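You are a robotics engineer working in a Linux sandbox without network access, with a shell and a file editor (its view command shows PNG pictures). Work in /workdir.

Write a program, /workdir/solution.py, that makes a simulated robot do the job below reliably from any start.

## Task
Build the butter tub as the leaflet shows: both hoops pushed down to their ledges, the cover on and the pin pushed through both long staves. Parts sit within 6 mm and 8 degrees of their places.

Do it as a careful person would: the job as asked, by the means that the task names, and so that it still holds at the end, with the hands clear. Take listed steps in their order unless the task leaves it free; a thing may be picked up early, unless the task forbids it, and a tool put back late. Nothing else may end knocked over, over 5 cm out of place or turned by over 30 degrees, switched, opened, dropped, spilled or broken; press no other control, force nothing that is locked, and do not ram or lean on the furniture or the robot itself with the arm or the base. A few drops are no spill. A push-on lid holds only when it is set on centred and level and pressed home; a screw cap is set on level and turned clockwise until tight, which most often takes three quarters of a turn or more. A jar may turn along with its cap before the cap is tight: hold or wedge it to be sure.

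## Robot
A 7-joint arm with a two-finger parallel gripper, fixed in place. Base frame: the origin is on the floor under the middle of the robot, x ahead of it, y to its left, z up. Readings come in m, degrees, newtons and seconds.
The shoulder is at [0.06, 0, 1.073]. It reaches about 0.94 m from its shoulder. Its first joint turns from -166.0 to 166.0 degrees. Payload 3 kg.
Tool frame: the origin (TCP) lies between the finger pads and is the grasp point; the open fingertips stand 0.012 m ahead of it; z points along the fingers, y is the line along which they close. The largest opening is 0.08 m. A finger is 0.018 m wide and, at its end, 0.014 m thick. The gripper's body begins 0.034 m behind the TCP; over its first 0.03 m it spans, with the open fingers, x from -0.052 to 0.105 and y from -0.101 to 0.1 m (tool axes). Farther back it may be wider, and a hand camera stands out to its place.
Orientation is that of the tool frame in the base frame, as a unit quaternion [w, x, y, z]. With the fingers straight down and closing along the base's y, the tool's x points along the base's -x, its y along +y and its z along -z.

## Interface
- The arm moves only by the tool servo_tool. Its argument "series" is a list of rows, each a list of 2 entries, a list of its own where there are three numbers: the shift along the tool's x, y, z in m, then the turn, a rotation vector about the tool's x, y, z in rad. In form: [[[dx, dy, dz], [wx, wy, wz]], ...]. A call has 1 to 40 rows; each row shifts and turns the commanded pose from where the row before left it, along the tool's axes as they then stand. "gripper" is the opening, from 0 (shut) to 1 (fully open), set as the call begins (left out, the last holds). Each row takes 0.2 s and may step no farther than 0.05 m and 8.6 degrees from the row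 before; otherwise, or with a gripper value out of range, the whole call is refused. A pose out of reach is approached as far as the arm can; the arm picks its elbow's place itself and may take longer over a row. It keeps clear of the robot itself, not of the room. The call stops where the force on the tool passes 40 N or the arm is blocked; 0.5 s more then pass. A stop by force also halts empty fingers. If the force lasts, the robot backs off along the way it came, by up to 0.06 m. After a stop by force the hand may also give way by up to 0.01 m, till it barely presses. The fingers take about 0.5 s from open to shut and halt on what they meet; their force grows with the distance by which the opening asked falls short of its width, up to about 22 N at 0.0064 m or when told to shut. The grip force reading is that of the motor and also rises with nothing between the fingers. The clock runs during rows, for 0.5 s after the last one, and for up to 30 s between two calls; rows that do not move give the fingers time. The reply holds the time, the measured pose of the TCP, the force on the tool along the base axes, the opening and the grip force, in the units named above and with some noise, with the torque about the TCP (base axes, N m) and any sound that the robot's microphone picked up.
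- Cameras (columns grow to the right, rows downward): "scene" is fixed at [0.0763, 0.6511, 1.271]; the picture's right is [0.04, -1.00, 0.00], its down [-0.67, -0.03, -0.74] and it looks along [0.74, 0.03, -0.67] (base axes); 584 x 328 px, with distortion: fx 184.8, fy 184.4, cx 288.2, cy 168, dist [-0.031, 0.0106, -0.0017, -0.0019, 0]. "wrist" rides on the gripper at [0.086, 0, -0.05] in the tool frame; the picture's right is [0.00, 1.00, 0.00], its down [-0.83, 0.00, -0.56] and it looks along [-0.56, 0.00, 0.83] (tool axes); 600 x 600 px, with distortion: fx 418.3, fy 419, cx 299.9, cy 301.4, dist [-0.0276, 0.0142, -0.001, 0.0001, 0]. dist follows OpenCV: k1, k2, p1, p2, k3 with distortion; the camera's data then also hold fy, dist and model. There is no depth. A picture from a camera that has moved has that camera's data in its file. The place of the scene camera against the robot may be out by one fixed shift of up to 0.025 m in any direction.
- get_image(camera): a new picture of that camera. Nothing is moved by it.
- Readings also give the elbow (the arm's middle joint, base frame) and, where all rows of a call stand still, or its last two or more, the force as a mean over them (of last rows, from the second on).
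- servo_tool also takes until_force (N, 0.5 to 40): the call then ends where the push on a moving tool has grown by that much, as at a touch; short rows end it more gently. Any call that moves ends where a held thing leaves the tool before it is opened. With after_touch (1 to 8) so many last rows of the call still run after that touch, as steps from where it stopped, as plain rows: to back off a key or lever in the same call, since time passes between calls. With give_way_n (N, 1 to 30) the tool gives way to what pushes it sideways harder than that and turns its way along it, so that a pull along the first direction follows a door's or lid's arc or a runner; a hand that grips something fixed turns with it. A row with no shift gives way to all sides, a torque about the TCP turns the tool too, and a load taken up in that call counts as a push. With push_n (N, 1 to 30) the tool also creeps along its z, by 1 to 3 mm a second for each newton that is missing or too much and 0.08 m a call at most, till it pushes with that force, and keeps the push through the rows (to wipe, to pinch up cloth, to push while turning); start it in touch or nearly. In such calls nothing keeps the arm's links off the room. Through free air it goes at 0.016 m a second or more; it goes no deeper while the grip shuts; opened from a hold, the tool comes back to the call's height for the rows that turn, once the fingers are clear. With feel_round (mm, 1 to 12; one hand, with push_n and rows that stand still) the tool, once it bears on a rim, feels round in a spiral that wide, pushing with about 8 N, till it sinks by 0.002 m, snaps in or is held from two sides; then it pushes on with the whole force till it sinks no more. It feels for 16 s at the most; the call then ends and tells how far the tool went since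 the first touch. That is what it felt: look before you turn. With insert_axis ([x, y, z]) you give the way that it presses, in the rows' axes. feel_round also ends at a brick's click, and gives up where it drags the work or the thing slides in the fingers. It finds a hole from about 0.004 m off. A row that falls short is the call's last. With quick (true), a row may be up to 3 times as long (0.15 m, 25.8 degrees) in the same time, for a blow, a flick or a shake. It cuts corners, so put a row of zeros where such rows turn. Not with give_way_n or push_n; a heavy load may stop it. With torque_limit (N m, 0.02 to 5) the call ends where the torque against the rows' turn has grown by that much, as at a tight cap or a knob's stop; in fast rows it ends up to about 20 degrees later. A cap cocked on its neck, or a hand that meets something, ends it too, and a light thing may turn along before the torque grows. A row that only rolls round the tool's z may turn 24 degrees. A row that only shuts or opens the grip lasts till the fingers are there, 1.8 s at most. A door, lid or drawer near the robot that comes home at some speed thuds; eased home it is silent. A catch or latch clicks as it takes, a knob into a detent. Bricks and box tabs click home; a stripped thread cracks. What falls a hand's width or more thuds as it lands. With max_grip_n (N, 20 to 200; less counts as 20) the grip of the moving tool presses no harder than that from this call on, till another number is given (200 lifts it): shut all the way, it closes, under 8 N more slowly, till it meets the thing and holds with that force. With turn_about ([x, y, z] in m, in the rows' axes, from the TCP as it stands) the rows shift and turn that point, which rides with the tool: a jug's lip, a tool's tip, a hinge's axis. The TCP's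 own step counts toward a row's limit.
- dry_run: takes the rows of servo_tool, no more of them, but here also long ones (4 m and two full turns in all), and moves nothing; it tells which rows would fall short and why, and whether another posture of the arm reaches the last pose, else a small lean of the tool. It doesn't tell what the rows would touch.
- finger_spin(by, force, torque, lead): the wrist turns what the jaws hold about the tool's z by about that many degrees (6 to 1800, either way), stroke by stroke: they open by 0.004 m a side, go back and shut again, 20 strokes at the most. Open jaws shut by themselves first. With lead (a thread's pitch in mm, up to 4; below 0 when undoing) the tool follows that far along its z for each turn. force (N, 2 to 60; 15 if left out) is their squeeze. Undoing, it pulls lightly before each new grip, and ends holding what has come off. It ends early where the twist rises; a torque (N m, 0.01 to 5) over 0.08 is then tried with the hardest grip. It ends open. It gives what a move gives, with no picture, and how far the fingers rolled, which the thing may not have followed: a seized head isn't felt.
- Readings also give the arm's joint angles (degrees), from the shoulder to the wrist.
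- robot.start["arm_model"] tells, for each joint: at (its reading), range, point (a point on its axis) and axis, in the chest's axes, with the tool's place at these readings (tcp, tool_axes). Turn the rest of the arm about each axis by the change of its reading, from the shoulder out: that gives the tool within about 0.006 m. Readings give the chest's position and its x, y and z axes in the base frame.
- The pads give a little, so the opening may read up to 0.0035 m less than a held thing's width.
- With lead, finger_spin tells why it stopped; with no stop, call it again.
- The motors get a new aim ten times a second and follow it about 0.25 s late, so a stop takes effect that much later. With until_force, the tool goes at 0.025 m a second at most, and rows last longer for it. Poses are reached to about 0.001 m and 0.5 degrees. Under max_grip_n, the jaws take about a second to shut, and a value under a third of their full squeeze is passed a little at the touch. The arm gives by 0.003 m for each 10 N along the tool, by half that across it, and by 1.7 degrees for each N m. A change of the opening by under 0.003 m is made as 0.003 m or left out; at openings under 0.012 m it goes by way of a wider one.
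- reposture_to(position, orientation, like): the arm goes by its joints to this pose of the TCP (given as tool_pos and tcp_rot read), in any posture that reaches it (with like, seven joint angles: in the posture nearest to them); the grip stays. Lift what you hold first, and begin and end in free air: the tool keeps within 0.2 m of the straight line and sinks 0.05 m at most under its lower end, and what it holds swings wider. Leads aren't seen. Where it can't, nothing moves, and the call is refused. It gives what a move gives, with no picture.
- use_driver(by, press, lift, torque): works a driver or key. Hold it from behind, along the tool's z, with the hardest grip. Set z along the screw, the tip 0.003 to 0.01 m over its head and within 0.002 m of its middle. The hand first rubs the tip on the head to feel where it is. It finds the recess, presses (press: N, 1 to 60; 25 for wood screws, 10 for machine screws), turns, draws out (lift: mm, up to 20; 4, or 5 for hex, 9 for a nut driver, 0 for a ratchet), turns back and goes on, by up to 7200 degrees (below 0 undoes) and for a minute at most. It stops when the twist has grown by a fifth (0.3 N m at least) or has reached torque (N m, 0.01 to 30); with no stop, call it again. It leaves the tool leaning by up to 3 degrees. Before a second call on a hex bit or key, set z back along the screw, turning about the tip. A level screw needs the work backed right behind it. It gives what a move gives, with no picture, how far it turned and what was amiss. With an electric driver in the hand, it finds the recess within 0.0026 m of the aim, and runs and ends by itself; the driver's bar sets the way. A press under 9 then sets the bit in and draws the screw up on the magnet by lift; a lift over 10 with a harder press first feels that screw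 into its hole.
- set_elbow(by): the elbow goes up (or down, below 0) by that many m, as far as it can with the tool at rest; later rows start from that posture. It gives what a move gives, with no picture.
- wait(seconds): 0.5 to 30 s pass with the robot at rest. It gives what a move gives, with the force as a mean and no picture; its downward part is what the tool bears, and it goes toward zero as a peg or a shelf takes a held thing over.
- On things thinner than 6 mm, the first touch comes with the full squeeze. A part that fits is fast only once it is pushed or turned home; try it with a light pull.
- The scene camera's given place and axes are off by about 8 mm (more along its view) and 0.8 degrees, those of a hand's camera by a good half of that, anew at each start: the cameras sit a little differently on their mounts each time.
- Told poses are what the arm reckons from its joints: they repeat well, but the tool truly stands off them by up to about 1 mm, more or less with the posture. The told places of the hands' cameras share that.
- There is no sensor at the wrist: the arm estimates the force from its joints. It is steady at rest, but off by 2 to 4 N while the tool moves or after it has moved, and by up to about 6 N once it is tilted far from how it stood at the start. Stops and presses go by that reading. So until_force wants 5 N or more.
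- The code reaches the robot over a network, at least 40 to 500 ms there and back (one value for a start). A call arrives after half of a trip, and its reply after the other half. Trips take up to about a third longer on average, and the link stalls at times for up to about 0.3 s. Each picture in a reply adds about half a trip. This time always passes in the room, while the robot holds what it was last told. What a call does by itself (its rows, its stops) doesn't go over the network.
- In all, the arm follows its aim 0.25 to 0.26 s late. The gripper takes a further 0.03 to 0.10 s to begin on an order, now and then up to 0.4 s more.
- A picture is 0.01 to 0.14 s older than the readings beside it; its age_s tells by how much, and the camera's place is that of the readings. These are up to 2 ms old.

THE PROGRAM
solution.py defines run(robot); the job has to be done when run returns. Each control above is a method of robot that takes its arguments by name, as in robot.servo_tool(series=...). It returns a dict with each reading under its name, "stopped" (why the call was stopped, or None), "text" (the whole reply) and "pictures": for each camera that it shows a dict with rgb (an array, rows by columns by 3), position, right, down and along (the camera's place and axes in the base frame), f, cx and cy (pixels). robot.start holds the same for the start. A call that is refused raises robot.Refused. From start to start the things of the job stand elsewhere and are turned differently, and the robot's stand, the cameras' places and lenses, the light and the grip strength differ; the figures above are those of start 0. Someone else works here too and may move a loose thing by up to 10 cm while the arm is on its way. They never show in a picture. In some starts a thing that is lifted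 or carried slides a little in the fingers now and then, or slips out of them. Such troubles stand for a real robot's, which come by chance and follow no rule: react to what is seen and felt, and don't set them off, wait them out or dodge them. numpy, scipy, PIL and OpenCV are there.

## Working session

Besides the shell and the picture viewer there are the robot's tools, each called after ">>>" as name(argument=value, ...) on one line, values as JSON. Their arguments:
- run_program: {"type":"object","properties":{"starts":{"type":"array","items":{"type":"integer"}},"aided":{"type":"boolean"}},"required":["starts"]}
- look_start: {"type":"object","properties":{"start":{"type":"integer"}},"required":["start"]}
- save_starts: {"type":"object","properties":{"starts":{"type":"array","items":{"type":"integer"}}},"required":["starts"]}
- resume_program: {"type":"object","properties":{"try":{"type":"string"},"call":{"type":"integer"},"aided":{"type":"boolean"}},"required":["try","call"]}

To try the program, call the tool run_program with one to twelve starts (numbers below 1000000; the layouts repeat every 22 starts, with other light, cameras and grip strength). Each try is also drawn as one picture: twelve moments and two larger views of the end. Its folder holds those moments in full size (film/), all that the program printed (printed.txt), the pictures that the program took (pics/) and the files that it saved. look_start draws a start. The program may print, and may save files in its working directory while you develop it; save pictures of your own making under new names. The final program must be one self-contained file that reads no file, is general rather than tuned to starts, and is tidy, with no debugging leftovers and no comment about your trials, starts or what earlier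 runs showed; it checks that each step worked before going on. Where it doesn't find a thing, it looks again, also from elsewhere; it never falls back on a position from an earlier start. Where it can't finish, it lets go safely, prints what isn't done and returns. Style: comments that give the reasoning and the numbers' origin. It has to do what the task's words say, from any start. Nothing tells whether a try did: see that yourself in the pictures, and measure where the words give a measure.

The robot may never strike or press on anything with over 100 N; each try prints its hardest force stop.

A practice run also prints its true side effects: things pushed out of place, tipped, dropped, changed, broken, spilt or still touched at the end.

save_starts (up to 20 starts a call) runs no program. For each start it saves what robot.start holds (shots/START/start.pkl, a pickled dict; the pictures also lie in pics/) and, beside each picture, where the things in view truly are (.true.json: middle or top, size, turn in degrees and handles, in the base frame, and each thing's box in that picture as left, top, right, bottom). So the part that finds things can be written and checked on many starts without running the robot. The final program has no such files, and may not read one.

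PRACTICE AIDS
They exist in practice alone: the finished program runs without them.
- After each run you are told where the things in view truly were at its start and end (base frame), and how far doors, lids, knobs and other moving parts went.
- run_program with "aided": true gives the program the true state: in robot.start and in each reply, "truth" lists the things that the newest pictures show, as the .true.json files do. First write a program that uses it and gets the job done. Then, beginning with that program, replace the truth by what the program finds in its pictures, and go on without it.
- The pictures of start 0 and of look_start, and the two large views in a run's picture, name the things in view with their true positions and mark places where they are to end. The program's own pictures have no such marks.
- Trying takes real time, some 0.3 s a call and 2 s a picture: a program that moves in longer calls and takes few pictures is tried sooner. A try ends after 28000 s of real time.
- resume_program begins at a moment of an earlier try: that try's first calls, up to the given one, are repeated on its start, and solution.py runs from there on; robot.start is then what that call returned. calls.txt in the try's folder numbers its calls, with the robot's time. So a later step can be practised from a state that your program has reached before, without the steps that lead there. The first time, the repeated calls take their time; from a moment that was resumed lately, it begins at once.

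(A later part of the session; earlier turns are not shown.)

```bash
cd /workdir/dev && cat src/70_scene.py
```

```text
# ------------------------------------------------------------------ what stands where

KIT = {LONG: 2, SHORT: 8, LIGHT_HOOP: 1, DARK_HOOP: 1, COVER: 1, PIN: 1}
STAVES, HOOPS = (LONG, SHORT), (LIGHT_HOOP, DARK_HOOP)
HOOPED_LEAN = -0.7      # degrees; a hoop draws the staves in till their joints are shut


def stave_for(k):
    """The kind of stave that belongs in the k-th of the ten places round the tub."""
    return SHORT if k % 5 else LONG


def below(z):
    return np.array([box((-2000, 2000), (-2000, 2000), (z / MM - 300, z / MM))])


def out_from_shoulder(points):
    return norm((points - SHOULDER)[..., :2], axis=-1)


class Scene:
    """The parts as last seen, and the ways to look at them."""

    def __init__(self, arm):
        self.arm = arm
        self.tub = self.board = self.leaflet = None
        self.surveyed = False
        self.loose = []             # parts that lie about
        self.built = {}             # parts in their places, by the place's name
        self.pushed = set()         # the kinds of hoop that were felt on their ledges
        self.strays = np.zeros((0, 2, 3))       # edges of whatever else stands up from the table
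        self.phantoms = []          # finds that close looks did not bear out
        self.rounds = 0             # how often it has looked round again
        self.views = []             # pictures taken since the hand last touched anything
        # Till the table is known, the hand keeps above the height at which it started.
        self.unknown = below(min(arm.T[2, 3] - 0.04, SHOULDER[2] - 0.06))

    @property
    def floor(self):
        return self.tub.T[2, 3] - BOARD_THICKNESS

    @property
    def clutter(self):
        return np.concatenate([NO_BOXES] + [post(line, self.floor) for line in self.strays])

    def parts(self, *without):
        fixtures = [p for p in (self.tub, self.board, self.leaflet) if p]
        return [p for p in fixtures + self.loose + list(self.built.values()) if p not in without]

    def obstacles(self, *without):
        table = below(self.floor) if self.board else NO_BOXES
        return np.concatenate([ROBOT_BULK, table, self.unknown, self.clutter, boxes_of(self.parts(*without))])

    def missing(self, shape):
        return KIT[shape] - sum(p.shape is shape for p in self.parts())

    def on_board(self, *point):
        return apply(self.board.T, point)

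    def look(self, eye, target, rolls=None):
        view = look(self.arm, eye, target, self.obstacles(), rolls)
        if view:
            self.views.append(view)
        return view

    def find_tub(self):
        """Sweep the hand camera round from on high till it shows the tub's bottom."""
        tub = spot_tub(self.arm.picture())
        self.arm.servo(shifted(self.arm.T, max(0.03, SHOULDER[2] + 0.02 - self.arm.T[2, 3]) * UP))
        for reach, azimuth in [(r, a * DEG) for r in (0.55, 0.35, 0.75) for a in (20, 60, 100, -20, -60, -100)]:
            if tub.score > 0.55:
                break
            way = level_dir(azimuth)
            view = self.look(SHOULDER + 0.75 * reach * way + 0.16 * UP, SHOULDER + reach * way - 0.35 * UP)
            tub = spot_tub(view) if view else tub
        if tub.score <= 0.55:
            raise Trouble("the tub's bottom is not to be seen")
        self.tub = tub

    def find_board(self):
        """See the tub from several sides, which also shows how the camera sits on its mount; then find the board."""
        tub, mount = self.tub, self.arm.mount
        # The leaflet on its stand is the tallest thing near the work, at 0.26 m.
        self.unknown = below(tub.T[2, 3] + 0.265)
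        inward = heading(SHOULDER - tub.middle) + 0.4 * np.sin(2 * self.rounds)
        sightings = []
        for side, lean, roll in ((0, 0.17, 0), (75, 0.15, 70), (-75, 0.15, -70), (0, 0.01, 130), (0, 0.06, -130)):
            eye = tub.middle + lean * level_dir(inward + side * DEG) + 0.35 * UP
            view = self.look(eye, tub.middle, (roll + np.array([0, -25, 25, -50, 50])) * DEG)
            own = view and spot_tub(view)
            if own and own.score > 0.5 and norm(own.middle - tub.middle) < 0.15:
                own.T = nearest_turn(own.T, (sightings[0][2] if sightings else own).T, 36 * DEG)
                sightings.append((0, view, own))
        if len(sightings) < 3:
            self.rounds += 1
            raise Trouble("the tub's bottom is not to be seen from enough sides")
        tub.T = sightings[0][2].T
        calibrate(mount, [tub], sightings)
        self.views = [view for _, view, _ in sightings]
        self.board = find_board(tub, self.views)
        if not self.board:
            self.rounds += 1
            raise Trouble("the board is not to be seen")
        tub.T = nearest_turn(tub.T, self.board.T, 36 * DEG)

    def recalibrate(self, views):
        """Many views of the racks and the tub fix the camera's mount to a few tenths of a millimetre."""
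        for reaches in ((10, 7, 4, 2), (5, 3, 2)):
            parts = [self.tub, self.board]
            sightings = [(k, view, rate(fit(Part(p.shape, p.T), [view], reaches=reaches, stiffness=LEVEL / 4), [view]))
                         for k, p in enumerate(parts) for view in views]
            calibrate(self.arm.mount, parts, [s for s in sightings if s[2].score > 0.3])

    def scan(self, stations):
        """Look from each station; each later round stands 0.04 m off to another side."""
        aside = 0.04 * level_dir(2.4 * self.rounds) * (self.rounds > 0)
        for eye, target in stations:
            self.look(self.on_board(*eye) + aside, self.on_board(*target))

    def survey(self):
        """Look over the whole board and find the kit's parts and all that stands about."""
        self.find_tub()
        self.find_board()
        self.scan(RIGHT_STATIONS)
        self.recalibrate(self.views)
        self.leaflet = find_leaflet(space_lines(self.views, self.floor, self.floor + 0.3)[0], self.board)
        if self.leaflet:
            self.unknown = below(self.floor + 0.2)      # a long stave may stand anywhere
        self.scan(STAVE_STATIONS)
        self.recalibrate(self.views)
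        self.search(self.views)
        self.unknown, self.surveyed = NO_BOXES, True

    def search(self, views):
        """Find the missing parts in these views; what else stands up in them is kept as clutter."""
        lines, votes = space_lines(views, self.floor - 4 * MM, self.floor + 0.3)
        near = (np.abs(apply(inv(self.board.T), lines.mean(1))[:, :2] - (-0.05, 0)) < (0.7, 0.35)).all(1)
        lines, votes = lines[near], votes[near]
        for shape, x in product((LIGHT_HOOP, DARK_HOOP, COVER), (0.3, -0.3)):
            if self.missing(shape):
                self.adopt([find_flat(shape, views, self.parts(), self.on_board(x, 0, 0), 0.38, self.floor)])
        wanted = self.missing(LONG) + self.missing(SHORT)
        if wanted > 0:
            x, y = np.meshgrid(np.arange(-0.66, 0.36, 0.003), np.arange(-0.26, 0.26, 0.003))
            grid = np.float32(apply(self.board.T, np.dstack([x, y, 0 * x])))
            self.adopt(find_staves(lines, views, self.parts(), self.floor, grid, wanted))
        if self.missing(PIN):
            self.adopt(find_pins(views, self.parts(), self.on_board(0, 0, 0), 0.62, self.floor))
        odd = (votes >= 3) & (lines[..., 2].max(1) > self.floor + 0.025) & unexplained(lines, self.parts(), 6 * MM)
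        unseen = sum(view.shows(self.strays.mean(1)) for view in views) < 4
        self.strays = np.concatenate([lines[odd], self.strays[unseen & unexplained(self.strays, self.parts(), 6 * MM)]])

    def adopt(self, finds):
        """Take finds for parts of the kit. One that has proved false before has to be very clear."""
        for part in filter(None, finds):
            refuted = any(p.shape is part.shape and norm(p.middle - part.middle) < 0.015 for p in self.phantoms)
            if (part.shape in STAVES or self.missing(part.shape)) and (part.score > 0.55 or not refuted):
                self.loose.append(part)

    def review(self, views):
        """Bring the known parts up to date with these views, forget those that have gone, and seek the missing."""
        near = showing(views, self.tub.middle + 0.1 * UP, 7)
        if len(near) > 2:
            for k in self.review_tub(near, 0.2):
                if LIGHT_HOOP not in self.built:        # staves within a hoop cannot go anywhere
                    self.forget(self.built[k])
        for part in self.loose + [self.built[shape] for shape in (COVER, PIN) if shape in self.built]:
            near = showing(views, part.middle, 6)
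            if len(near) > 2 and not self.update(part, near, 0.36):
                self.forget(part)
        if len(views) > 2 and any(self.missing(shape) for shape in KIT):
            self.search(views)
        self.sort_out()

    def review_tub(self, views, least):
        """Refit the tub, its staves and its hoops; gives the places of the staves that the views do not bear out."""
        found, doubtful = self.refit_tub(views), []
        for k in (0, 5) if COVER in self.built else range(10):
            shape, stave = stave_for(k), self.built.get(k)
            if stave or self.missing(shape):
                cover = near_boxes(self.tub, views, solid(self.parts(stave)))
                fits = [rate(fit(Part(self.crown(k), groove_place(self, k, lean).T), views, cover, (5, 3, 2), SLIDING), views, cover)
                        for lean in ([HOOPED_LEAN] if self.pushed else (0, 2, -2, -4, -6, -8))]
                # An empty place scores about 0.1, a stave 0.4 to 0.8. Most staves stand upright.
                crown = max(fits, key=lambda f: f.score + 0.1 * (f is fits[0]))
                if crown.score > (least if stave else 0.4):
                    self.built[k] = stave = stave or Part(shape, crown.T)
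                    stave.T, stave.score = crown.T, crown.score
                elif stave and crown.shown > 150:
                    doubtful.append(k)
        for shape in self.pushed:
            hoop = self.built[shape]
            hoop.T = self.tub.T @ pose(p=HOME[shape] * UP)
            hoop.T = self.refit(hoop, views, (3, 2), SLIDING).T
        if not self.refit_tub(views) and not found:
            raise Trouble("the tub is not to be seen")
        return doubtful

    def sort_out(self):
        """Parts that have come to their places count as built, and those that have left them as loose."""
        others = self.loose + [self.built.pop(shape) for shape in (COVER, PIN) if shape in self.built]
        self.loose = []
        for part in others:
            name = place_of(self, part)
            if name is None or name in self.built:
                self.loose.append(part)
            else:
                self.built[name] = part

    def forget(self, part):
        self.loose = [p for p in self.loose if p is not part]
        self.built = {name: p for name, p in self.built.items() if p is not part}

    def rise(self):
        """Go up out of the work, and keep above it: a long stave may stand anywhere now."""
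        self.views = []
        if self.arm.T[2, 3] < self.floor + 0.2:
            self.arm.feel(shifted(self.arm.T, (self.floor + 0.22 - self.arm.T[2, 3]) * UP), force=12, step=0.02)
        self.unknown = below(self.floor + 0.2)

    def look_round(self, point, wide=0.13):
        """Look at a place from all sides, from above anything that may stand there now."""
        self.rise()
        middle = np.r_[point[:2], self.floor + 0.02]
        start = heading(self.arm.T[:3, 3] - middle)
        for k in range(7):
            way = level_dir(start + k * 2 * np.pi / 7)
            self.look(middle + wide * way + 0.31 * UP, middle + 0.25 * wide * way)
        self.review(self.views)
        self.unknown = NO_BOXES

    def look_into_tub(self):
        """Three pictures from above, which show the tops of all the staves; once there are hoops, more from the side."""
        top = self.tub.T[:3, 3] + SHORT_TOP * UP
        start, wide = heading(self.arm.T[:3, 3] - top), 0.14 if self.pushed else 0.09
        eyes = [top + wide * level_dir(start + k * 120 * DEG) + 0.21 * UP for k in range(3)]
        return list(filter(None, (self.look(eye, top - 0.02 * UP) for eye in eyes)))

    def look_at_holes(self):
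        """Fit the long staves to pictures from where the pin comes, which show both holes."""
        holes = apply(self.tub.T, HOLE_HEIGHT * UP)
        eyes = [holes + self.tub.T[:3, :3] @ (0.15 * level_dir(a * DEG) + 0.09 * UP) for a in (-30, 0, 30)]
        views = list(filter(None, (self.look(eye, holes) for eye in eyes)))
        if len(views) > 1:
            self.review_tub(views, 0.3)
            for k in (0, 5):
                stave = self.built[k]
                crown = fit(Part(self.crown(k), stave.T), views, solid(self.parts(stave)), (4, 3, 2, 2), LEVEL)
                stave.T = crown.T if norm(crown.middle - stave.middle) < 2.5 * MM else stave.T

    def look_everywhere(self):
        self.rise()
        self.rounds += 1
        self.scan(RIGHT_STATIONS + STAVE_STATIONS)
        self.review(self.views)
        self.unknown = NO_BOXES

    def inspect(self, part, count=2, distance=0.22):
        """Take close pictures of a part from sides that show much of it and lie well apart."""
        ways = np.array([np.cos(e) * level_dir(a) + np.sin(e) * UP
                         for e in (48 * DEG, 68 * DEG) for a in np.arange(10) * 36 * DEG])
        eyes = part.middle + distance * ways
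        points, cover = apply(part.T, part.shape.points[::4]), boxes_of(self.parts(part, self.board, self.tub))
        merit = np.array([1 - hidden(eye, points, cover).mean() for eye in eyes])
        merit += 0.4 * np.abs(ways @ part.T[:3, 0]) * (part.shape in STAVES) - 8 * np.maximum(0, out_from_shoulder(eyes) - 0.7)
        views = []
        for _ in range(count + 3):
            spread = np.min([angle_between(ways, v.eye - part.middle) for v in views] + [np.full(len(ways), 45 * DEG)], 0)
            k = np.argmax(merit + 1.5 * spread - 0.4 * norm(eyes - self.arm.T[:3, 3], axis=1))
            merit[k] = -np.inf
            views += filter(None, [self.look(eyes[k], part.middle)])
            if len(views) == count:
                break
        return views

    def refit(self, part, views, reaches=(5, 3, 2, 2), stiffness=LOOSE):
        """A copy of the part fitted to the views, with the other parts in the way."""
        cover = near_boxes(part, views, solid(self.parts(part)))
        return rate(fit(Part(part.shape, part.T), views, cover, reaches, stiffness), views, cover)

    def stand_under(self, shape, T):
        """The height of what an upright stave stands on. Its steps look alike, so pictures alone may miss it by 3 mm."""
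        foot = T[:3, 3]
        if shape not in STAVES or T[2, 2] < np.cos(8 * DEG):
            return None
        in_tub = norm((foot - self.tub.T[:3, 3])[:2]) < 0.07
        height = self.floor + BOARD_THICKNESS * within(apply(inv(self.board.T), foot), BOARD_AREA) + GROOVE_FLOOR * in_tub
        return height if abs(foot[2] - height) < 7 * MM else None

    def update(self, part, views, least=0.42):
        """Fit a part anew from where it was; False if the views do not bear it out there or close by."""
        cover = near_boxes(part, views, solid(self.parts(part)))

        def attempt(T, reaches):
            stand = self.stand_under(part.shape, T)
            if stand is None:
                return rate(fit(Part(part.shape, T), views, cover, reaches), views, cover)
            return rate(fit(Part(part.shape, shifted(T, (stand - T[2, 3]) * UP)), views, cover, reaches, STANDING), views, cover)

        fits = [attempt(part.T, (3, 2, 2)), attempt(part.T, (10, 7, 4, 3, 2, 2))]
        if max(f.score for f in fits) < 0.66:
            steps = [d * MM * axis for axis in part.T[:3, :3].T for d in (-7, 7)]
            steps += [d * MM * part.T[:3, 0 if part.shape is COVER else 2] for d in (-28, -16, 16, 28)]
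            fits += ([settle_pin(part.T, views, cover)] if part.shape is PIN
                     else [attempt(shifted(part.T, step), (8, 5, 3, 2, 2)) for step in steps])
        # Of two poses that fit about as well, the one nearer to the old pose is the likelier.
        best = max(fits, key=lambda f: f.gain - 0.02 * f.shown * min(norm(f.middle - part.middle) / (2 * MM), 2))
        if part.shape in STAVES and part in self.loose and len(views) > 1:
            turned = best_turn(best, views, cover)
            best = turned if turned.gain > 1.1 * best.gain else best
        if best.score > least:
            part.T, part.score = best.T, best.score
        # A part that the others hide cannot be said to have gone.
        return best.score > least or fits[0].shown < 60 * len(views)

    def crown(self, k):
        return crown_shape(stave_for(k), tuple(side for side in (-1, 1) if (k + side) % 10 not in self.built))

    def whole_tub(self):
        """The tub's bottom and what shows of the parts on it, as one part. A hoop counts once it is down."""
        own = inv(self.tub.T)
        parts = {name: p for name, p in self.built.items() if name not in HOOPS or name in self.pushed}
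        edges = [carried(own @ p.T, (self.crown(name) if p.shape in STAVES else p.shape).edges) for name, p in parts.items()
                 if p.shape is not SHORT or COVER not in parts]
        return Part(Shape("tub", edges + [BOTTOM.edges], BOTTOM.boxes, placed(own, solid([self.tub, *parts.values()]))), self.tub.T)

    def refit_tub(self, views, cover=NO_BOXES):
        """The tub slides on the board at a nudge, and what is built on it goes along. False if it is not found.

        A single view cannot tell how it is turned; with several it is sought farther off as well.
        """
        whole = self.whole_tub()
        cover = np.concatenate([cover, near_boxes(whole, views, solid(self.loose))])

        def attempt(T):
            stiffness = SLIDING * [1, 1, 1, 1, 1, 1 if len(views) > 1 else 1e4]
            return rate(fit(Part(whole.shape, T), views, cover, (5, 4, 3, 2, 2), stiffness), views, cover)

        tub = attempt(whole.T)
        if tub.shown < 400:
            return True
        if tub.score < 0.3 and len(views) > 1:
            tub = max([tub] + [attempt(T) for T in slid_poses(whole, views)], key=lambda p: p.score)
        self.tub.score = tub.score
        if tub.score < 0.22 or (len(views) == 1 and norm(tub.middle - whole.middle) > 3 * MM):
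            return False
        for part in self.built.values():
            part.T = tub.T @ inv(self.tub.T) @ part.T
        self.tub.T = tub.T
        return True

    def check(self, part):
        """Look closely at a part, unless that has just been done; if it has gone, look for it."""
        close = [v for v in self.views if norm(v.eye - part.middle) < 0.28 and angle_between(v.T[:3, 2], part.middle - v.eye) < 15 * DEG]
        views = close if len(close) > 1 else self.inspect(part)
        if len(views) > 1 and self.update(part, views):
            part.doubts = 0
            return views
        part.doubts += 1
        if part.doubts > 1:
            self.forget(part)
            self.phantoms.append(part)
        self.look_round(part.middle)
        raise Trouble(f"the {part.shape.name} was not where it had been seen")


def post(line, floor):
    """A box from the table up to a line in space."""
    way = (line[1] - line[0]) * [1, 1, 0]
    half = norm(way) / 2 / MM + 3
    return placed(pose(rot(2, heading(way)), (*line.mean(0)[:2], floor)),
                  np.array([box((-half, half), (-3, 3), (0, (line[:, 2].max() - floor) / MM + 2))]))


# Eye and target in the board's frame. These show the leaflet's stand and what lies right of the tub.
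RIGHT_STATIONS = ([((x, -0.08, 0.39), (0.9 * x, 0.16, 0.03)) for x in (0.0, 0.15, 0.3, 0.45)]
                  + [((x, -0.2, 0.36), (0.9 * x + 0.05, -0.1, 0)) for x in (0.55, 0.42)]
                  + [((x, -0.26, 0.37), (x + 0.03, -0.08, 0)) for x in (0.28, 0.12)])
# Slanting views from the front and along the racks, which show standing
# staves, and views from above. Neighbours are some 0.13 m apart, so that each place is in five or more of them.
STAVE_STATIONS = ([((x, -0.34, 0.31), (x - 0.02, -0.06, 0.02)) for x in (0.0, -0.14, -0.28, -0.42)]
                  + [((-0.58, -0.22, 0.33), (-0.42, -0.06, 0.02))]
                  + [((x, -0.1, 0.37), (x - 0.03, -0.04, 0)) for x in (-0.52, -0.39, -0.26, -0.13)]
                  + [((-0.06, 0.0, 0.3), (-0.28, 0.0, 0.02))]
                  + [((x, 0.06, 0.35), (x - 0.03, 0.05, 0)) for x in (-0.18, -0.31, -0.44)]
                  + [((-0.5, 0.0, 0.31), (-0.26, 0.0, 0.02))])
```

```bash
cd /workdir/dev && cat src/80_grasps.py src/84_plans.py
```

```text
# ------------------------------------------------------------------ grasps, and plans to move a part

PLAY = 4.5 * MM         # room between each finger and the part as the hand comes in
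RELEASE = 2.5 * MM      # the same as it lets go
FINGER_ROOM, BODY_ROOM = 1.2 * MM, 2.5 * MM
STAND_OFF = 0.055
GROOVE_FLOOR, GROOVE_RADIUS = 5 * MM, 56 * MM


class Grasps:
    """Ways to hold a shape: tool poses in its frame, widths between the fingers, and what speaks against each.

    Grasps of one family differ only in depth. A shallow one is made with the fingertips on the table.
    """

    def __init__(self, T, width, cost, family, shallow):
        self.T, self.width, self.cost, self.family, self.shallow = T, width, cost, family, shallow

    def __len__(self):
        return len(self.T)

    def __getitem__(self, which):
        return Grasps(*(column[which] for column in vars(self).values()))

    def hands(self, play):
        """The hand's boxes in the tool frame for each grasp."""
        spread = np.concatenate([fingers(2.0) - fingers(0.0), 0 * HAND])
        return hand_boxes(0.0) + spread * (opening_for(self.width, play) / 2)[:, None, None, None]


def opening_for(width, play):
    # The jaws reach openings under 12 mm only by way of a wider one.
    return np.maximum(width + 2 * play, 12.5 * MM)


def grasps_from(shape, table):
    """Grasps from rows of (TCP in mm, way in, closing line, width in mm, cost, family, shallow).

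    The camera may be on either side; it should see the part's length, so that a slip can be measured.
    """
    tcp, way, closing, width, cost, family, shallow = (np.array(column * 2) for column in zip(*table))
    side = np.repeat([1, -1], len(table))
    T = pose(axes(way, side[:, None] * np.cross(closing, way)), tcp * MM)
    if shape in STAVES or shape is PIN:
        spine = apply(inv(T @ CAMERA), np.linspace(0, 2 * shape.middle[2], 16)[:, None] * UP)
        u = np.clip(spine[..., :2] / np.maximum(spine[..., 2:], 1e-3), -0.68, 0.68)
        cost = cost + 1.5 * np.exp(-norm(np.ptp(u, axis=1), axis=1) / 0.2)
    grasps = Grasps(T, width * MM, cost, 2 * family + (side > 0), shallow)
    return grasps[gaps(placed(T, HAND), shape.boxes, 0.004).min(1) > 2.5 * MM]


def edge_grasps(shape, roll):
    """The pads close on the stave's outer corners, their line turned by roll about its length.

    They have to reach past those corners, since the bevels squeeze out of the grip.
    """
    top = shape.height / MM
    spots = [(22, 10.9, 42.1), (40, 10.9, 42.1), (67, 8, 40.2), (76, 8, 40.2), (85, 8, 40.2)]
    spots += [(z, 5.2, 38.4) for z in np.arange(108, top - 8, 14)]
    table = []
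    for family, ((z, x, width), angle, side) in enumerate(product(spots, (0, 20, 35, 44, 52, 60, 70, 80, 90, 102, 115), (1, -1))):
        sin, cos = np.sin(angle * DEG), np.cos(angle * DEG)
        way = rot(2, roll) @ (side * sin, 0, -cos)
        deepest = 12 * sin + 9 * abs(cos)
        # One pad bites more than the middle and one less. Rolled by about 18 degrees,
        # the one on the inner face's side of the corner may lie flat on its bevel.
        lever = 20 * abs(np.sin(roll))
        spare = min(lever, (x - 2) * (side > 0 and abs(roll) > 11.5 * DEG) - lever)
        for least in [b for b in (1, 2, 3, 4.5, 6.5, 9) if b < deepest + spare - 1 and angle > 30] + [deepest + spare]:
            if least > 0.9:
                tcp = np.array([x, 0, z]) - (deepest + spare - least) / max(sin, 0.1) * way
                cost = 0.3 + 0.8 * np.exp(-least / 2.5) + 0.025 * min(abs(roll) / DEG, 10) + 0.005 * abs(z - 0.5 * top)
                table.append((tcp, way, rot(2, roll)[:, 1], width * np.cos(roll), cost, family, least < 6))
    return table


def face_grasps(shape):
    """The outer pad has to cover the crown of the stave's arc, so it may be 7.5 mm off the middle at most.

    The deeper the stave is in the fingers, the farther it can slide before it falls.
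    """
    top = shape.height / MM
    spots = [(top - 4, 8), (top - 8, 8), (top - 14, 8), (top - 29, 8 if top > 150 else 11), (76, 11), (32, 14)]
    spots += [(125, 8)] * (top > 150)
    table = []
    for (z, width), angle, y in product(spots, (0, 6, 12, 20, 35, 50, 65, 78, 90, 110), (-7.5, -4, 0, 4, 7.5)):
        for side in (1, -1) if angle else (1,):
            way = np.array([0, side * np.sin(angle * DEG), -np.cos(angle * DEG)])
            cost = 0.004 * y * y + 0.005 * angle + 0.003 * max(0, top - 30 - z) + np.exp((z - top) / 12)
            table.append(((width / 2, y, z), way, (1, 0, 0), width, cost, 1000 + len(table), False))
    return table


def hoop_grasps(shape):
    """The wall is pinched by its upper part, so that the rest can go over the staves."""
    table = []
    for family, lean in enumerate(np.array([0, -15, 15, -30, 30, -45, 45]) * DEG):
        way = rot(0, lean) @ -UP
        tip = np.array([shape.radius / MM, 0, 9 + 9 * abs(np.sin(lean))])
        table.append((tip - 12 * way, way, (1, 0, 0), 5.1, 0.02 * abs(lean) / DEG, family, False))
    return table


def cover_grasps():
    table = []
    for x, lean in product((0, -12, 12, -24, 24), np.array([0, -15, 15, -30, 30, -45, 45]) * DEG):
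        way = rot(1, lean) @ -UP
        tip = np.array([x, 0, 19.5 + 9 * abs(np.sin(lean))])
        table.append((tip - 12 * way, way, (0, 1, 0), 16, 0.01 * abs(x) + 0.015 * abs(lean) / DEG, len(table), False))
    return table


def pin_grasps():
    """By the head, to push it home, best with the hand leaning so that the camera looks ahead; by the shaft, to lay it elsewhere."""
    table = []
    for family, ((z, width), angle) in enumerate(product(((160, 19.8), (125, 10), (90, 10), (55, 10)), (45, 52, 60, 75, 90, 110, 130))):
        sin, cos = np.sin(angle * DEG), np.cos(angle * DEG)
        way = np.array([sin, 0, -cos])
        for bite in (3, 5, 8, 11):
            tcp = z * UP - (12 * sin + 9 * abs(cos) - bite) / sin * way
            table.append((tcp, way, (0, 1, 0), width, 0.9 * np.exp(-bite / 3) + 0.008 * abs(angle - 50), family, bite < 7))
    return table


@lru_cache(maxsize=None)
def grasps_of(shape, rolls=()):
    if shape in STAVES:
        table = edge_grasps(shape, 0.0) + face_grasps(shape)
        for k, roll in enumerate(rolls, 1):
            table += [(*row[:5], row[5] + 2000 * k, row[6]) for row in edge_grasps(shape, roll * DEG)]
        return grasps_from(shape, table)
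    return grasps_from(shape, cover_grasps() if shape is COVER else pin_grasps() if shape is PIN else hoop_grasps(shape))


def grasps_for(part):
    """A lying stave also gets grasps with a more level closing line, so that both fingers can get low."""
    x, y, z = part.T[2, :3]
    if part.shape not in STAVES or abs(z) > 0.9 or abs(y) > abs(x):
        return grasps_of(part.shape)
    level = int(round(np.clip(np.arctan(y / x) / DEG, -20, 20)))
    return grasps_of(part.shape, tuple(roll for roll in (level, level - np.sign(level) * 4, level - np.sign(level) * 8)
                                       if roll * level > 0 and (roll == level or abs(roll) > 3)))


def alike(shape, T):
    """The poses in which the part looks the same."""
    if shape in STAVES:
        return [T]
    if shape is PIN:        # its x points down, or nearly
        T = pose(axes(T[:3, 2], (1e-3, 0, -1)), T[:3, 3])
        return [T @ pose(rot(2, angle * DEG)) for angle in (0, -25, 25, -50, 50)]
    count = 2 if shape is COVER else 24
    return [T @ pose(rot(2, 2 * np.pi * k / count)) for k in range(count)]


def hand_room(tools, hands, obstacles):
    """For each tool pose, how much more room than they need the fingers and the rest of the hand have."""
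    boxes = hands @ np.swapaxes(tools[:, None, :3, :3], -1, -2)
    boxes[..., 3, :] += tools[:, None, :3, 3]
    boxes[..., 4, :] = hands[..., 4, :]
    room = gaps(boxes, obstacles, 0.016)
    return np.minimum(room[:, :6].min(1) - FINGER_ROOM, (room[:, 6:].min(1) - BODY_ROOM) / 3)


class Hold:
    """The hand on a part at one pose: the way by which it comes or goes empty, and the way that it goes laden."""

    def __init__(self, T, grasps, k, way, laden, cost):
        self.T, self.index, self.way, self.laden, self.cost = T, k, way, laden, cost
        self.grasp, self.width, self.shallow = grasps.T[k], grasps.width[k], grasps.shallow[k]
        self.place = self.q_empty = self.q_laden = None

    def check(self, obstacles):
        """Find a posture from which the arm can go both ways, and add its cost."""
        tool = self.T @ self.grasp
        for q in postures(tool)[::7][:4]:
            ways = []
            for offsets in ([self.way], self.laden):
                stops = [tool] + [shifted(tool, offset) for offset in offsets]
                ways.append(follow(q, np.concatenate([between(a, b, 0.025, 1) for a, b in zip(stops, stops[1:])])))
            if all(way is not None for way in ways) and gaps(link_boxes(np.concatenate([[q]] + ways)), obstacles).min() > 0.012:
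                self.q_empty, self.q_laden = ways[0][-1], ways[1][-1]
                self.cost += posture_cost(q)
                return
        self.cost = np.inf


def holds(T, grasps, play, laden, obstacles, squeeze=0.0):
    """The grasps of a part at T that leave the hand room, also on its way; laden lists offsets, the nearest first.

    Once a part is in the hand there is no choice of grasp, and the hand may squeeze by more closely.
    """
    tools, hands = T @ grasps.T, grown(grasps.hands(play), -squeeze)
    # The flange, 0.207 m behind the TCP, gets no farther than 0.8 m from the shoulder.
    live = np.flatnonzero((tools[:, 2, 2] < 0.1) & (norm(apply(tools, [(0, 0, -0.207)])[:, 0] - SHOULDER, axis=1) < 0.8))
    room = np.full(len(tools), -1.0)
    room[live] = hand_room(tools[live], hands[live], obstacles)
    live = np.flatnonzero(room > 0)
    live = live[np.lexsort((grasps.cost[live], grasps.family[live]))]
    live = live[np.unique(grasps.family[live], return_index=True)[1]]
    for start, end in zip([np.zeros(3)] + laden, laden):
        for share in (0.4, 1):
            live = live[hand_room(shifted(tools[live], start + share * (end - start)), hands[live], obstacles) > 0]
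    found = []
    back = -tools[:, :3, 2]
    rising = unit(UP - tools[:, 2:3, 1] * tools[:, :3, 1])
    for way in (back, unit(back + rising), rising):
        along = room[live]
        for distance in (0.008, 0.02, 0.035, STAND_OFF):
            along = np.minimum(along, hand_room(shifted(tools[live], distance * way[live]), hands[live], obstacles))
        found += [Hold(T, grasps, k, STAND_OFF * way[k], laden, 0.9 * np.exp(-r / (1.3 * MM)))
                  for k, r in zip(live, along) if r > 0]
        live = live[along <= 0]
    return found


def way_out(part, others):
    """A straight way by which the part comes free of the others, as near to straight up as can be, or None."""
    if part.shape is PIN and clash(part, [p for p in others if p.shape is LONG]):
        return 0.16 * part.T[:3, 2]
    fixed = solid(others)
    ways = [UP] + [rot(2, a * DEG) @ rot(1, e * DEG) @ UP for e in (20, 45, 70) for a in range(0, 360, 45)]
    if abs(part.T[2, 2]) > 0.9:
        ways.insert(0, part.T[:3, 2] * np.sign(part.T[2, 2]))
    least = min(gaps(placed(part.T, part.shape.core), fixed).min(), 0) - 0.5 * MM
    for way in ways:
        steps = np.arange(3, 61, 3)[:, None] * MM * way
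        if gaps(placed(shifted(part.T, steps), part.shape.core), fixed).min() > least:
            return 0.06 * way
    return None


@dataclass(eq=False)
class Place:
    """Where a part may go, and how it gets there."""

    frame: Part                 # the tub or the board
    local: np.ndarray           # the part's pose in that frame
    offsets: list               # the offsets in that frame by which it comes, the last first
    cost: float = 0.0
    name: object = None
    slack: float = 4 * MM       # how far short of its place the part may be let go
    beyond: float = 4 * MM      # how far past its place it may go in search of a touch
    force: float = 6.0          # the push at which it ends; the arm cannot feel less
    watched: bool = False       # whether the hand stops to look at each of the offsets
    squeeze: float = 0.0        # by how much the hand's margins are cut

    @property
    def T(self):
        return self.frame.T @ self.local

    @property
    def entry(self):
        return [self.frame.T[:3, :3] @ offset for offset in self.offsets]


def drops(shape, grasps, places, obstacles, squeeze=0.0):
    """The holds in which the hand can bring a part to one of the places and let go."""
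    found = []
    for place in places:
        for T in alike(shape, place.T):
            for hold in holds(T, grasps, RELEASE, place.entry, obstacles, max(squeeze, place.squeeze)):
                hold.place = place
                hold.cost += place.cost
                found.append(hold)
    return found


def cheapest(sides, obstacles):
    """One hold from each list, all with the same grasp, of least cost; postures are sought only for hopeful ones."""
    def hope(hold):
        return hold.cost + 0.1 * (hold.q_empty is None)

    groups = {}
    for k, side in enumerate(sides):
        for hold in sorted(side, key=hope):
            groups.setdefault(hold.index, [[] for _ in sides])[k].append(hold)
    groups = [group for group in groups.values() if all(group)]
    for _ in range(500 * bool(groups)):
        group = min(groups, key=lambda g: sum(hope(side[0]) for side in g))
        if any(side[0].cost == np.inf for side in group):
            break
        fresh = [side for side in group if side[0].q_empty is None]
        if not fresh:
            return [side[0] for side in group]
        fresh[0][0].check(obstacles)
        fresh[0].sort(key=hope)
    done = [[min(side, key=lambda h: np.inf if h.q_empty is None else h.cost) for side in group] for group in groups]
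    done = [pair for pair in done if all(hold.q_empty is not None for hold in pair)]
    return min(done, key=total_cost, default=None)


def total_cost(plan):
    return sum(hold.cost for hold in plan) if plan else np.inf


def picks(part, others, obstacles):
    """The holds in which the hand can take the part and lift it free, and the grasps that they index."""
    lift = way_out(part, others)
    grasps = grasps_for(part)
    found = [] if lift is None else [hold for T in alike(part.shape, part.T)
                                     for hold in holds(T, grasps, PLAY, [lift], obstacles)]
    used, indices = np.unique([hold.index for hold in found], return_inverse=True)
    grasps = grasps[used.astype(int)]
    grasps.family = np.arange(len(grasps))
    for hold, index in zip(found, indices):
        hold.index = index
        hold.cost += grasps.cost[index]
        for failed in part.failed:
            distance, angle = apart(part.T @ failed, hold.T @ hold.grasp)
            hold.cost += 1.5 * np.exp(-distance / 0.02 - angle / (40 * DEG))
    return found, grasps
# ------------------------------------------------------------------ choosing the next move


class Move:
    """A part to be carried by a plan (the holds to take it and to set it down), or to be slid by a motion."""

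    def __init__(self, part, plan=None, motion=None, end=None, sinks=False):
        self.part, self.plan, self.motion, self.sinks = part, plan, motion, sinks
        self.end = plan[-1].T if plan else end


@contextmanager
def supposing(part, T):
    actual, part.T = part.T, T
    try:
        yield
    finally:
        part.T = actual


def carry(scene, part, places, then=None, extra=NO_BOXES):
    """The best move of the part to one of the places after which then() holds. With places None, any way to take it."""
    obstacles = np.concatenate([scene.obstacles(part), extra])
    starts, grasps = picks(part, scene.parts(part), obstacles)
    if not starts or places is None:
        plan = cheapest([starts], obstacles)
        return plan and Move(part, plan)
    ends = drops(part.shape, grasps, places() if callable(places) else places, obstacles)
    for _ in range(5):
        plan = cheapest([starts, ends], obstacles)
        if not plan:
            break
        with supposing(part, plan[1].T):
            if then is None or then():
                return Move(part, plan)
        ends = [hold for hold in ends if apart(hold.T, plan[1].T)[0] > 0.02 or apart(hold.T, plan[1].T)[1] > 20 * DEG]
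    return None


def slide(scene, part, then):
    """The shortest slide of a lying part after which then() holds."""
    if part.shape in HOOPS or (part.shape is not COVER and abs(part.T[2, 2]) > 0.5):
        return None
    refused = []
    for motion, end, sinks in slides(scene, part):
        if len(refused) < 40 and all(np.any(np.greater(apart(end, T), (0.02, 14 * DEG))) for T in refused):
            with supposing(part, end):
                good = then()
            if good and finger_path(scene, part, motion):
                return Move(part, motion=motion, end=end, sinks=sinks)
            refused.append(end)
    return None


def stations(scene, part):
    """Where a part can wait: a stave in a slot, the others on the board."""
    return slot_places(scene, part) if part.shape in STAVES else lying_places(scene, part)


def first(moves):
    return next(filter(None, moves), None)


def uppermost(parts):
    return sorted(parts, key=lambda p: 0.02 * len(p.failed) - p.middle[2])


def moves_toward(scene, parts, goals):
    """Ever longer ways to bring one of the parts to a goal; the first move of each, or None."""
    def ready(part):
        return carry(scene, part, goals)

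    def nearly_ready(part):
        return carry(scene, part, lambda: goals + stations(scene, part))

    for part in parts:
        yield ready(part)
    for part in parts:
        yield carry(scene, part, lambda: stations(scene, part), lambda: ready(part))
    for part in (p for p in parts if p.shape in STAVES and not nearly_ready(p)):
        yield carry(scene, part, lambda: lying_places(scene, part), lambda: nearly_ready(part))


def set_aside(scene, part, avoid, then=None):
    """A move that takes a part well away from a point."""
    def away(places):
        for place in places:
            place.cost += 2 * np.exp(-norm((place.T[:3, 3] - avoid)[:2]) / 0.12)
        return [place for place in places if norm((apply(place.T, part.shape.middle) - part.middle)[:2]) > 0.03]

    return ((part.shape in STAVES and carry(scene, part, lambda: away(slot_places(scene, part)), then))
            or carry(scene, part, lambda: away(lying_places(scene, part, [avoid])), then))


def neighbours(scene, part, reach=0.14):
    """The loose parts round a part, the nearest first; those that were moved before come later."""
    near = [(gaps(part.boxes, other.boxes, reach).min(), other) for other in scene.loose if other is not part]
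    return [other for gap, other in sorted(near, key=lambda n: n[0] + 0.04 * n[1].shoves)
            if gap < reach and other.shoves < 3]


def moves_to_free(scene, parts):
    """Moves that let the hand get at one of the parts: by sliding it, or by taking its neighbours away."""
    def shove(other, part, then=None):
        move = set_aside(scene, other, part.middle, then)
        other.shoves += bool(move)
        return move

    shut_in = [part for part in parts if not carry(scene, part, None)] or parts
    for part in shut_in:
        for other in neighbours(scene, part)[:4]:
            with supposing(other, shifted(other.T, UP)):
                helps = carry(scene, part, None)
            if helps:
                yield shove(other, part, lambda: carry(scene, part, None))
    for part in shut_in:
        for other in neighbours(scene, part, 2 * MM):
            if other.middle[2] > part.middle[2]:
                yield shove(other, part)
        yield slide(scene, part, lambda: carry(scene, part, None))
    for part in shut_in:
        for other in neighbours(scene, part):
            yield shove(other, part)
    for part in shut_in:
        for other in neighbours(scene, part, 0.05):
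            yield slide(scene, other, lambda: carry(scene, other, None))


def next_move(scene, shape, goals):
    """The next move toward one of the goals, or None. Where the hand has no room there, it is made, or the margins are cut."""
    def has_room(*without):
        obstacles = scene.obstacles(*without)
        return cheapest([drops(shape, grasps_of(shape), goals, obstacles)], obstacles)

    parts = uppermost(p for p in scene.loose if p.shape is shape)
    move = first(moves_toward(scene, parts, goals))
    if not move and not has_room():
        if has_room(*scene.loose):
            return first(set_aside(scene, other, scene.tub.middle, has_room) for other in neighbours(scene, scene.tub, 0.2))
        for goal in goals:
            goal.squeeze = 2.5 * MM
        move = first(moves_toward(scene, parts, goals))
    return move or first(moves_to_free(scene, parts))


def clearing_move(scene):
    """Before the staves go in: a move for a part that they would touch, or would shut in."""
    tub = finished_tub(scene)
    for part in uppermost(p for p in scene.loose if p.shoves < 2):
        gap = gaps(part.boxes, tub, 0.15).min()
        if gap < 0.025 or (gap < 0.15 and not carry(scene, part, None, extra=tub)):
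            move = set_aside(scene, part, scene.tub.middle, lambda: carry(scene, part, None, extra=tub))
            if not move and gap < 0.05:
                move = slide(scene, part, lambda: gaps(part.boxes, tub).min() > 0.025 and carry(scene, part, None, extra=tub))
            if move:
                part.shoves += 1
                return move
    return None
```

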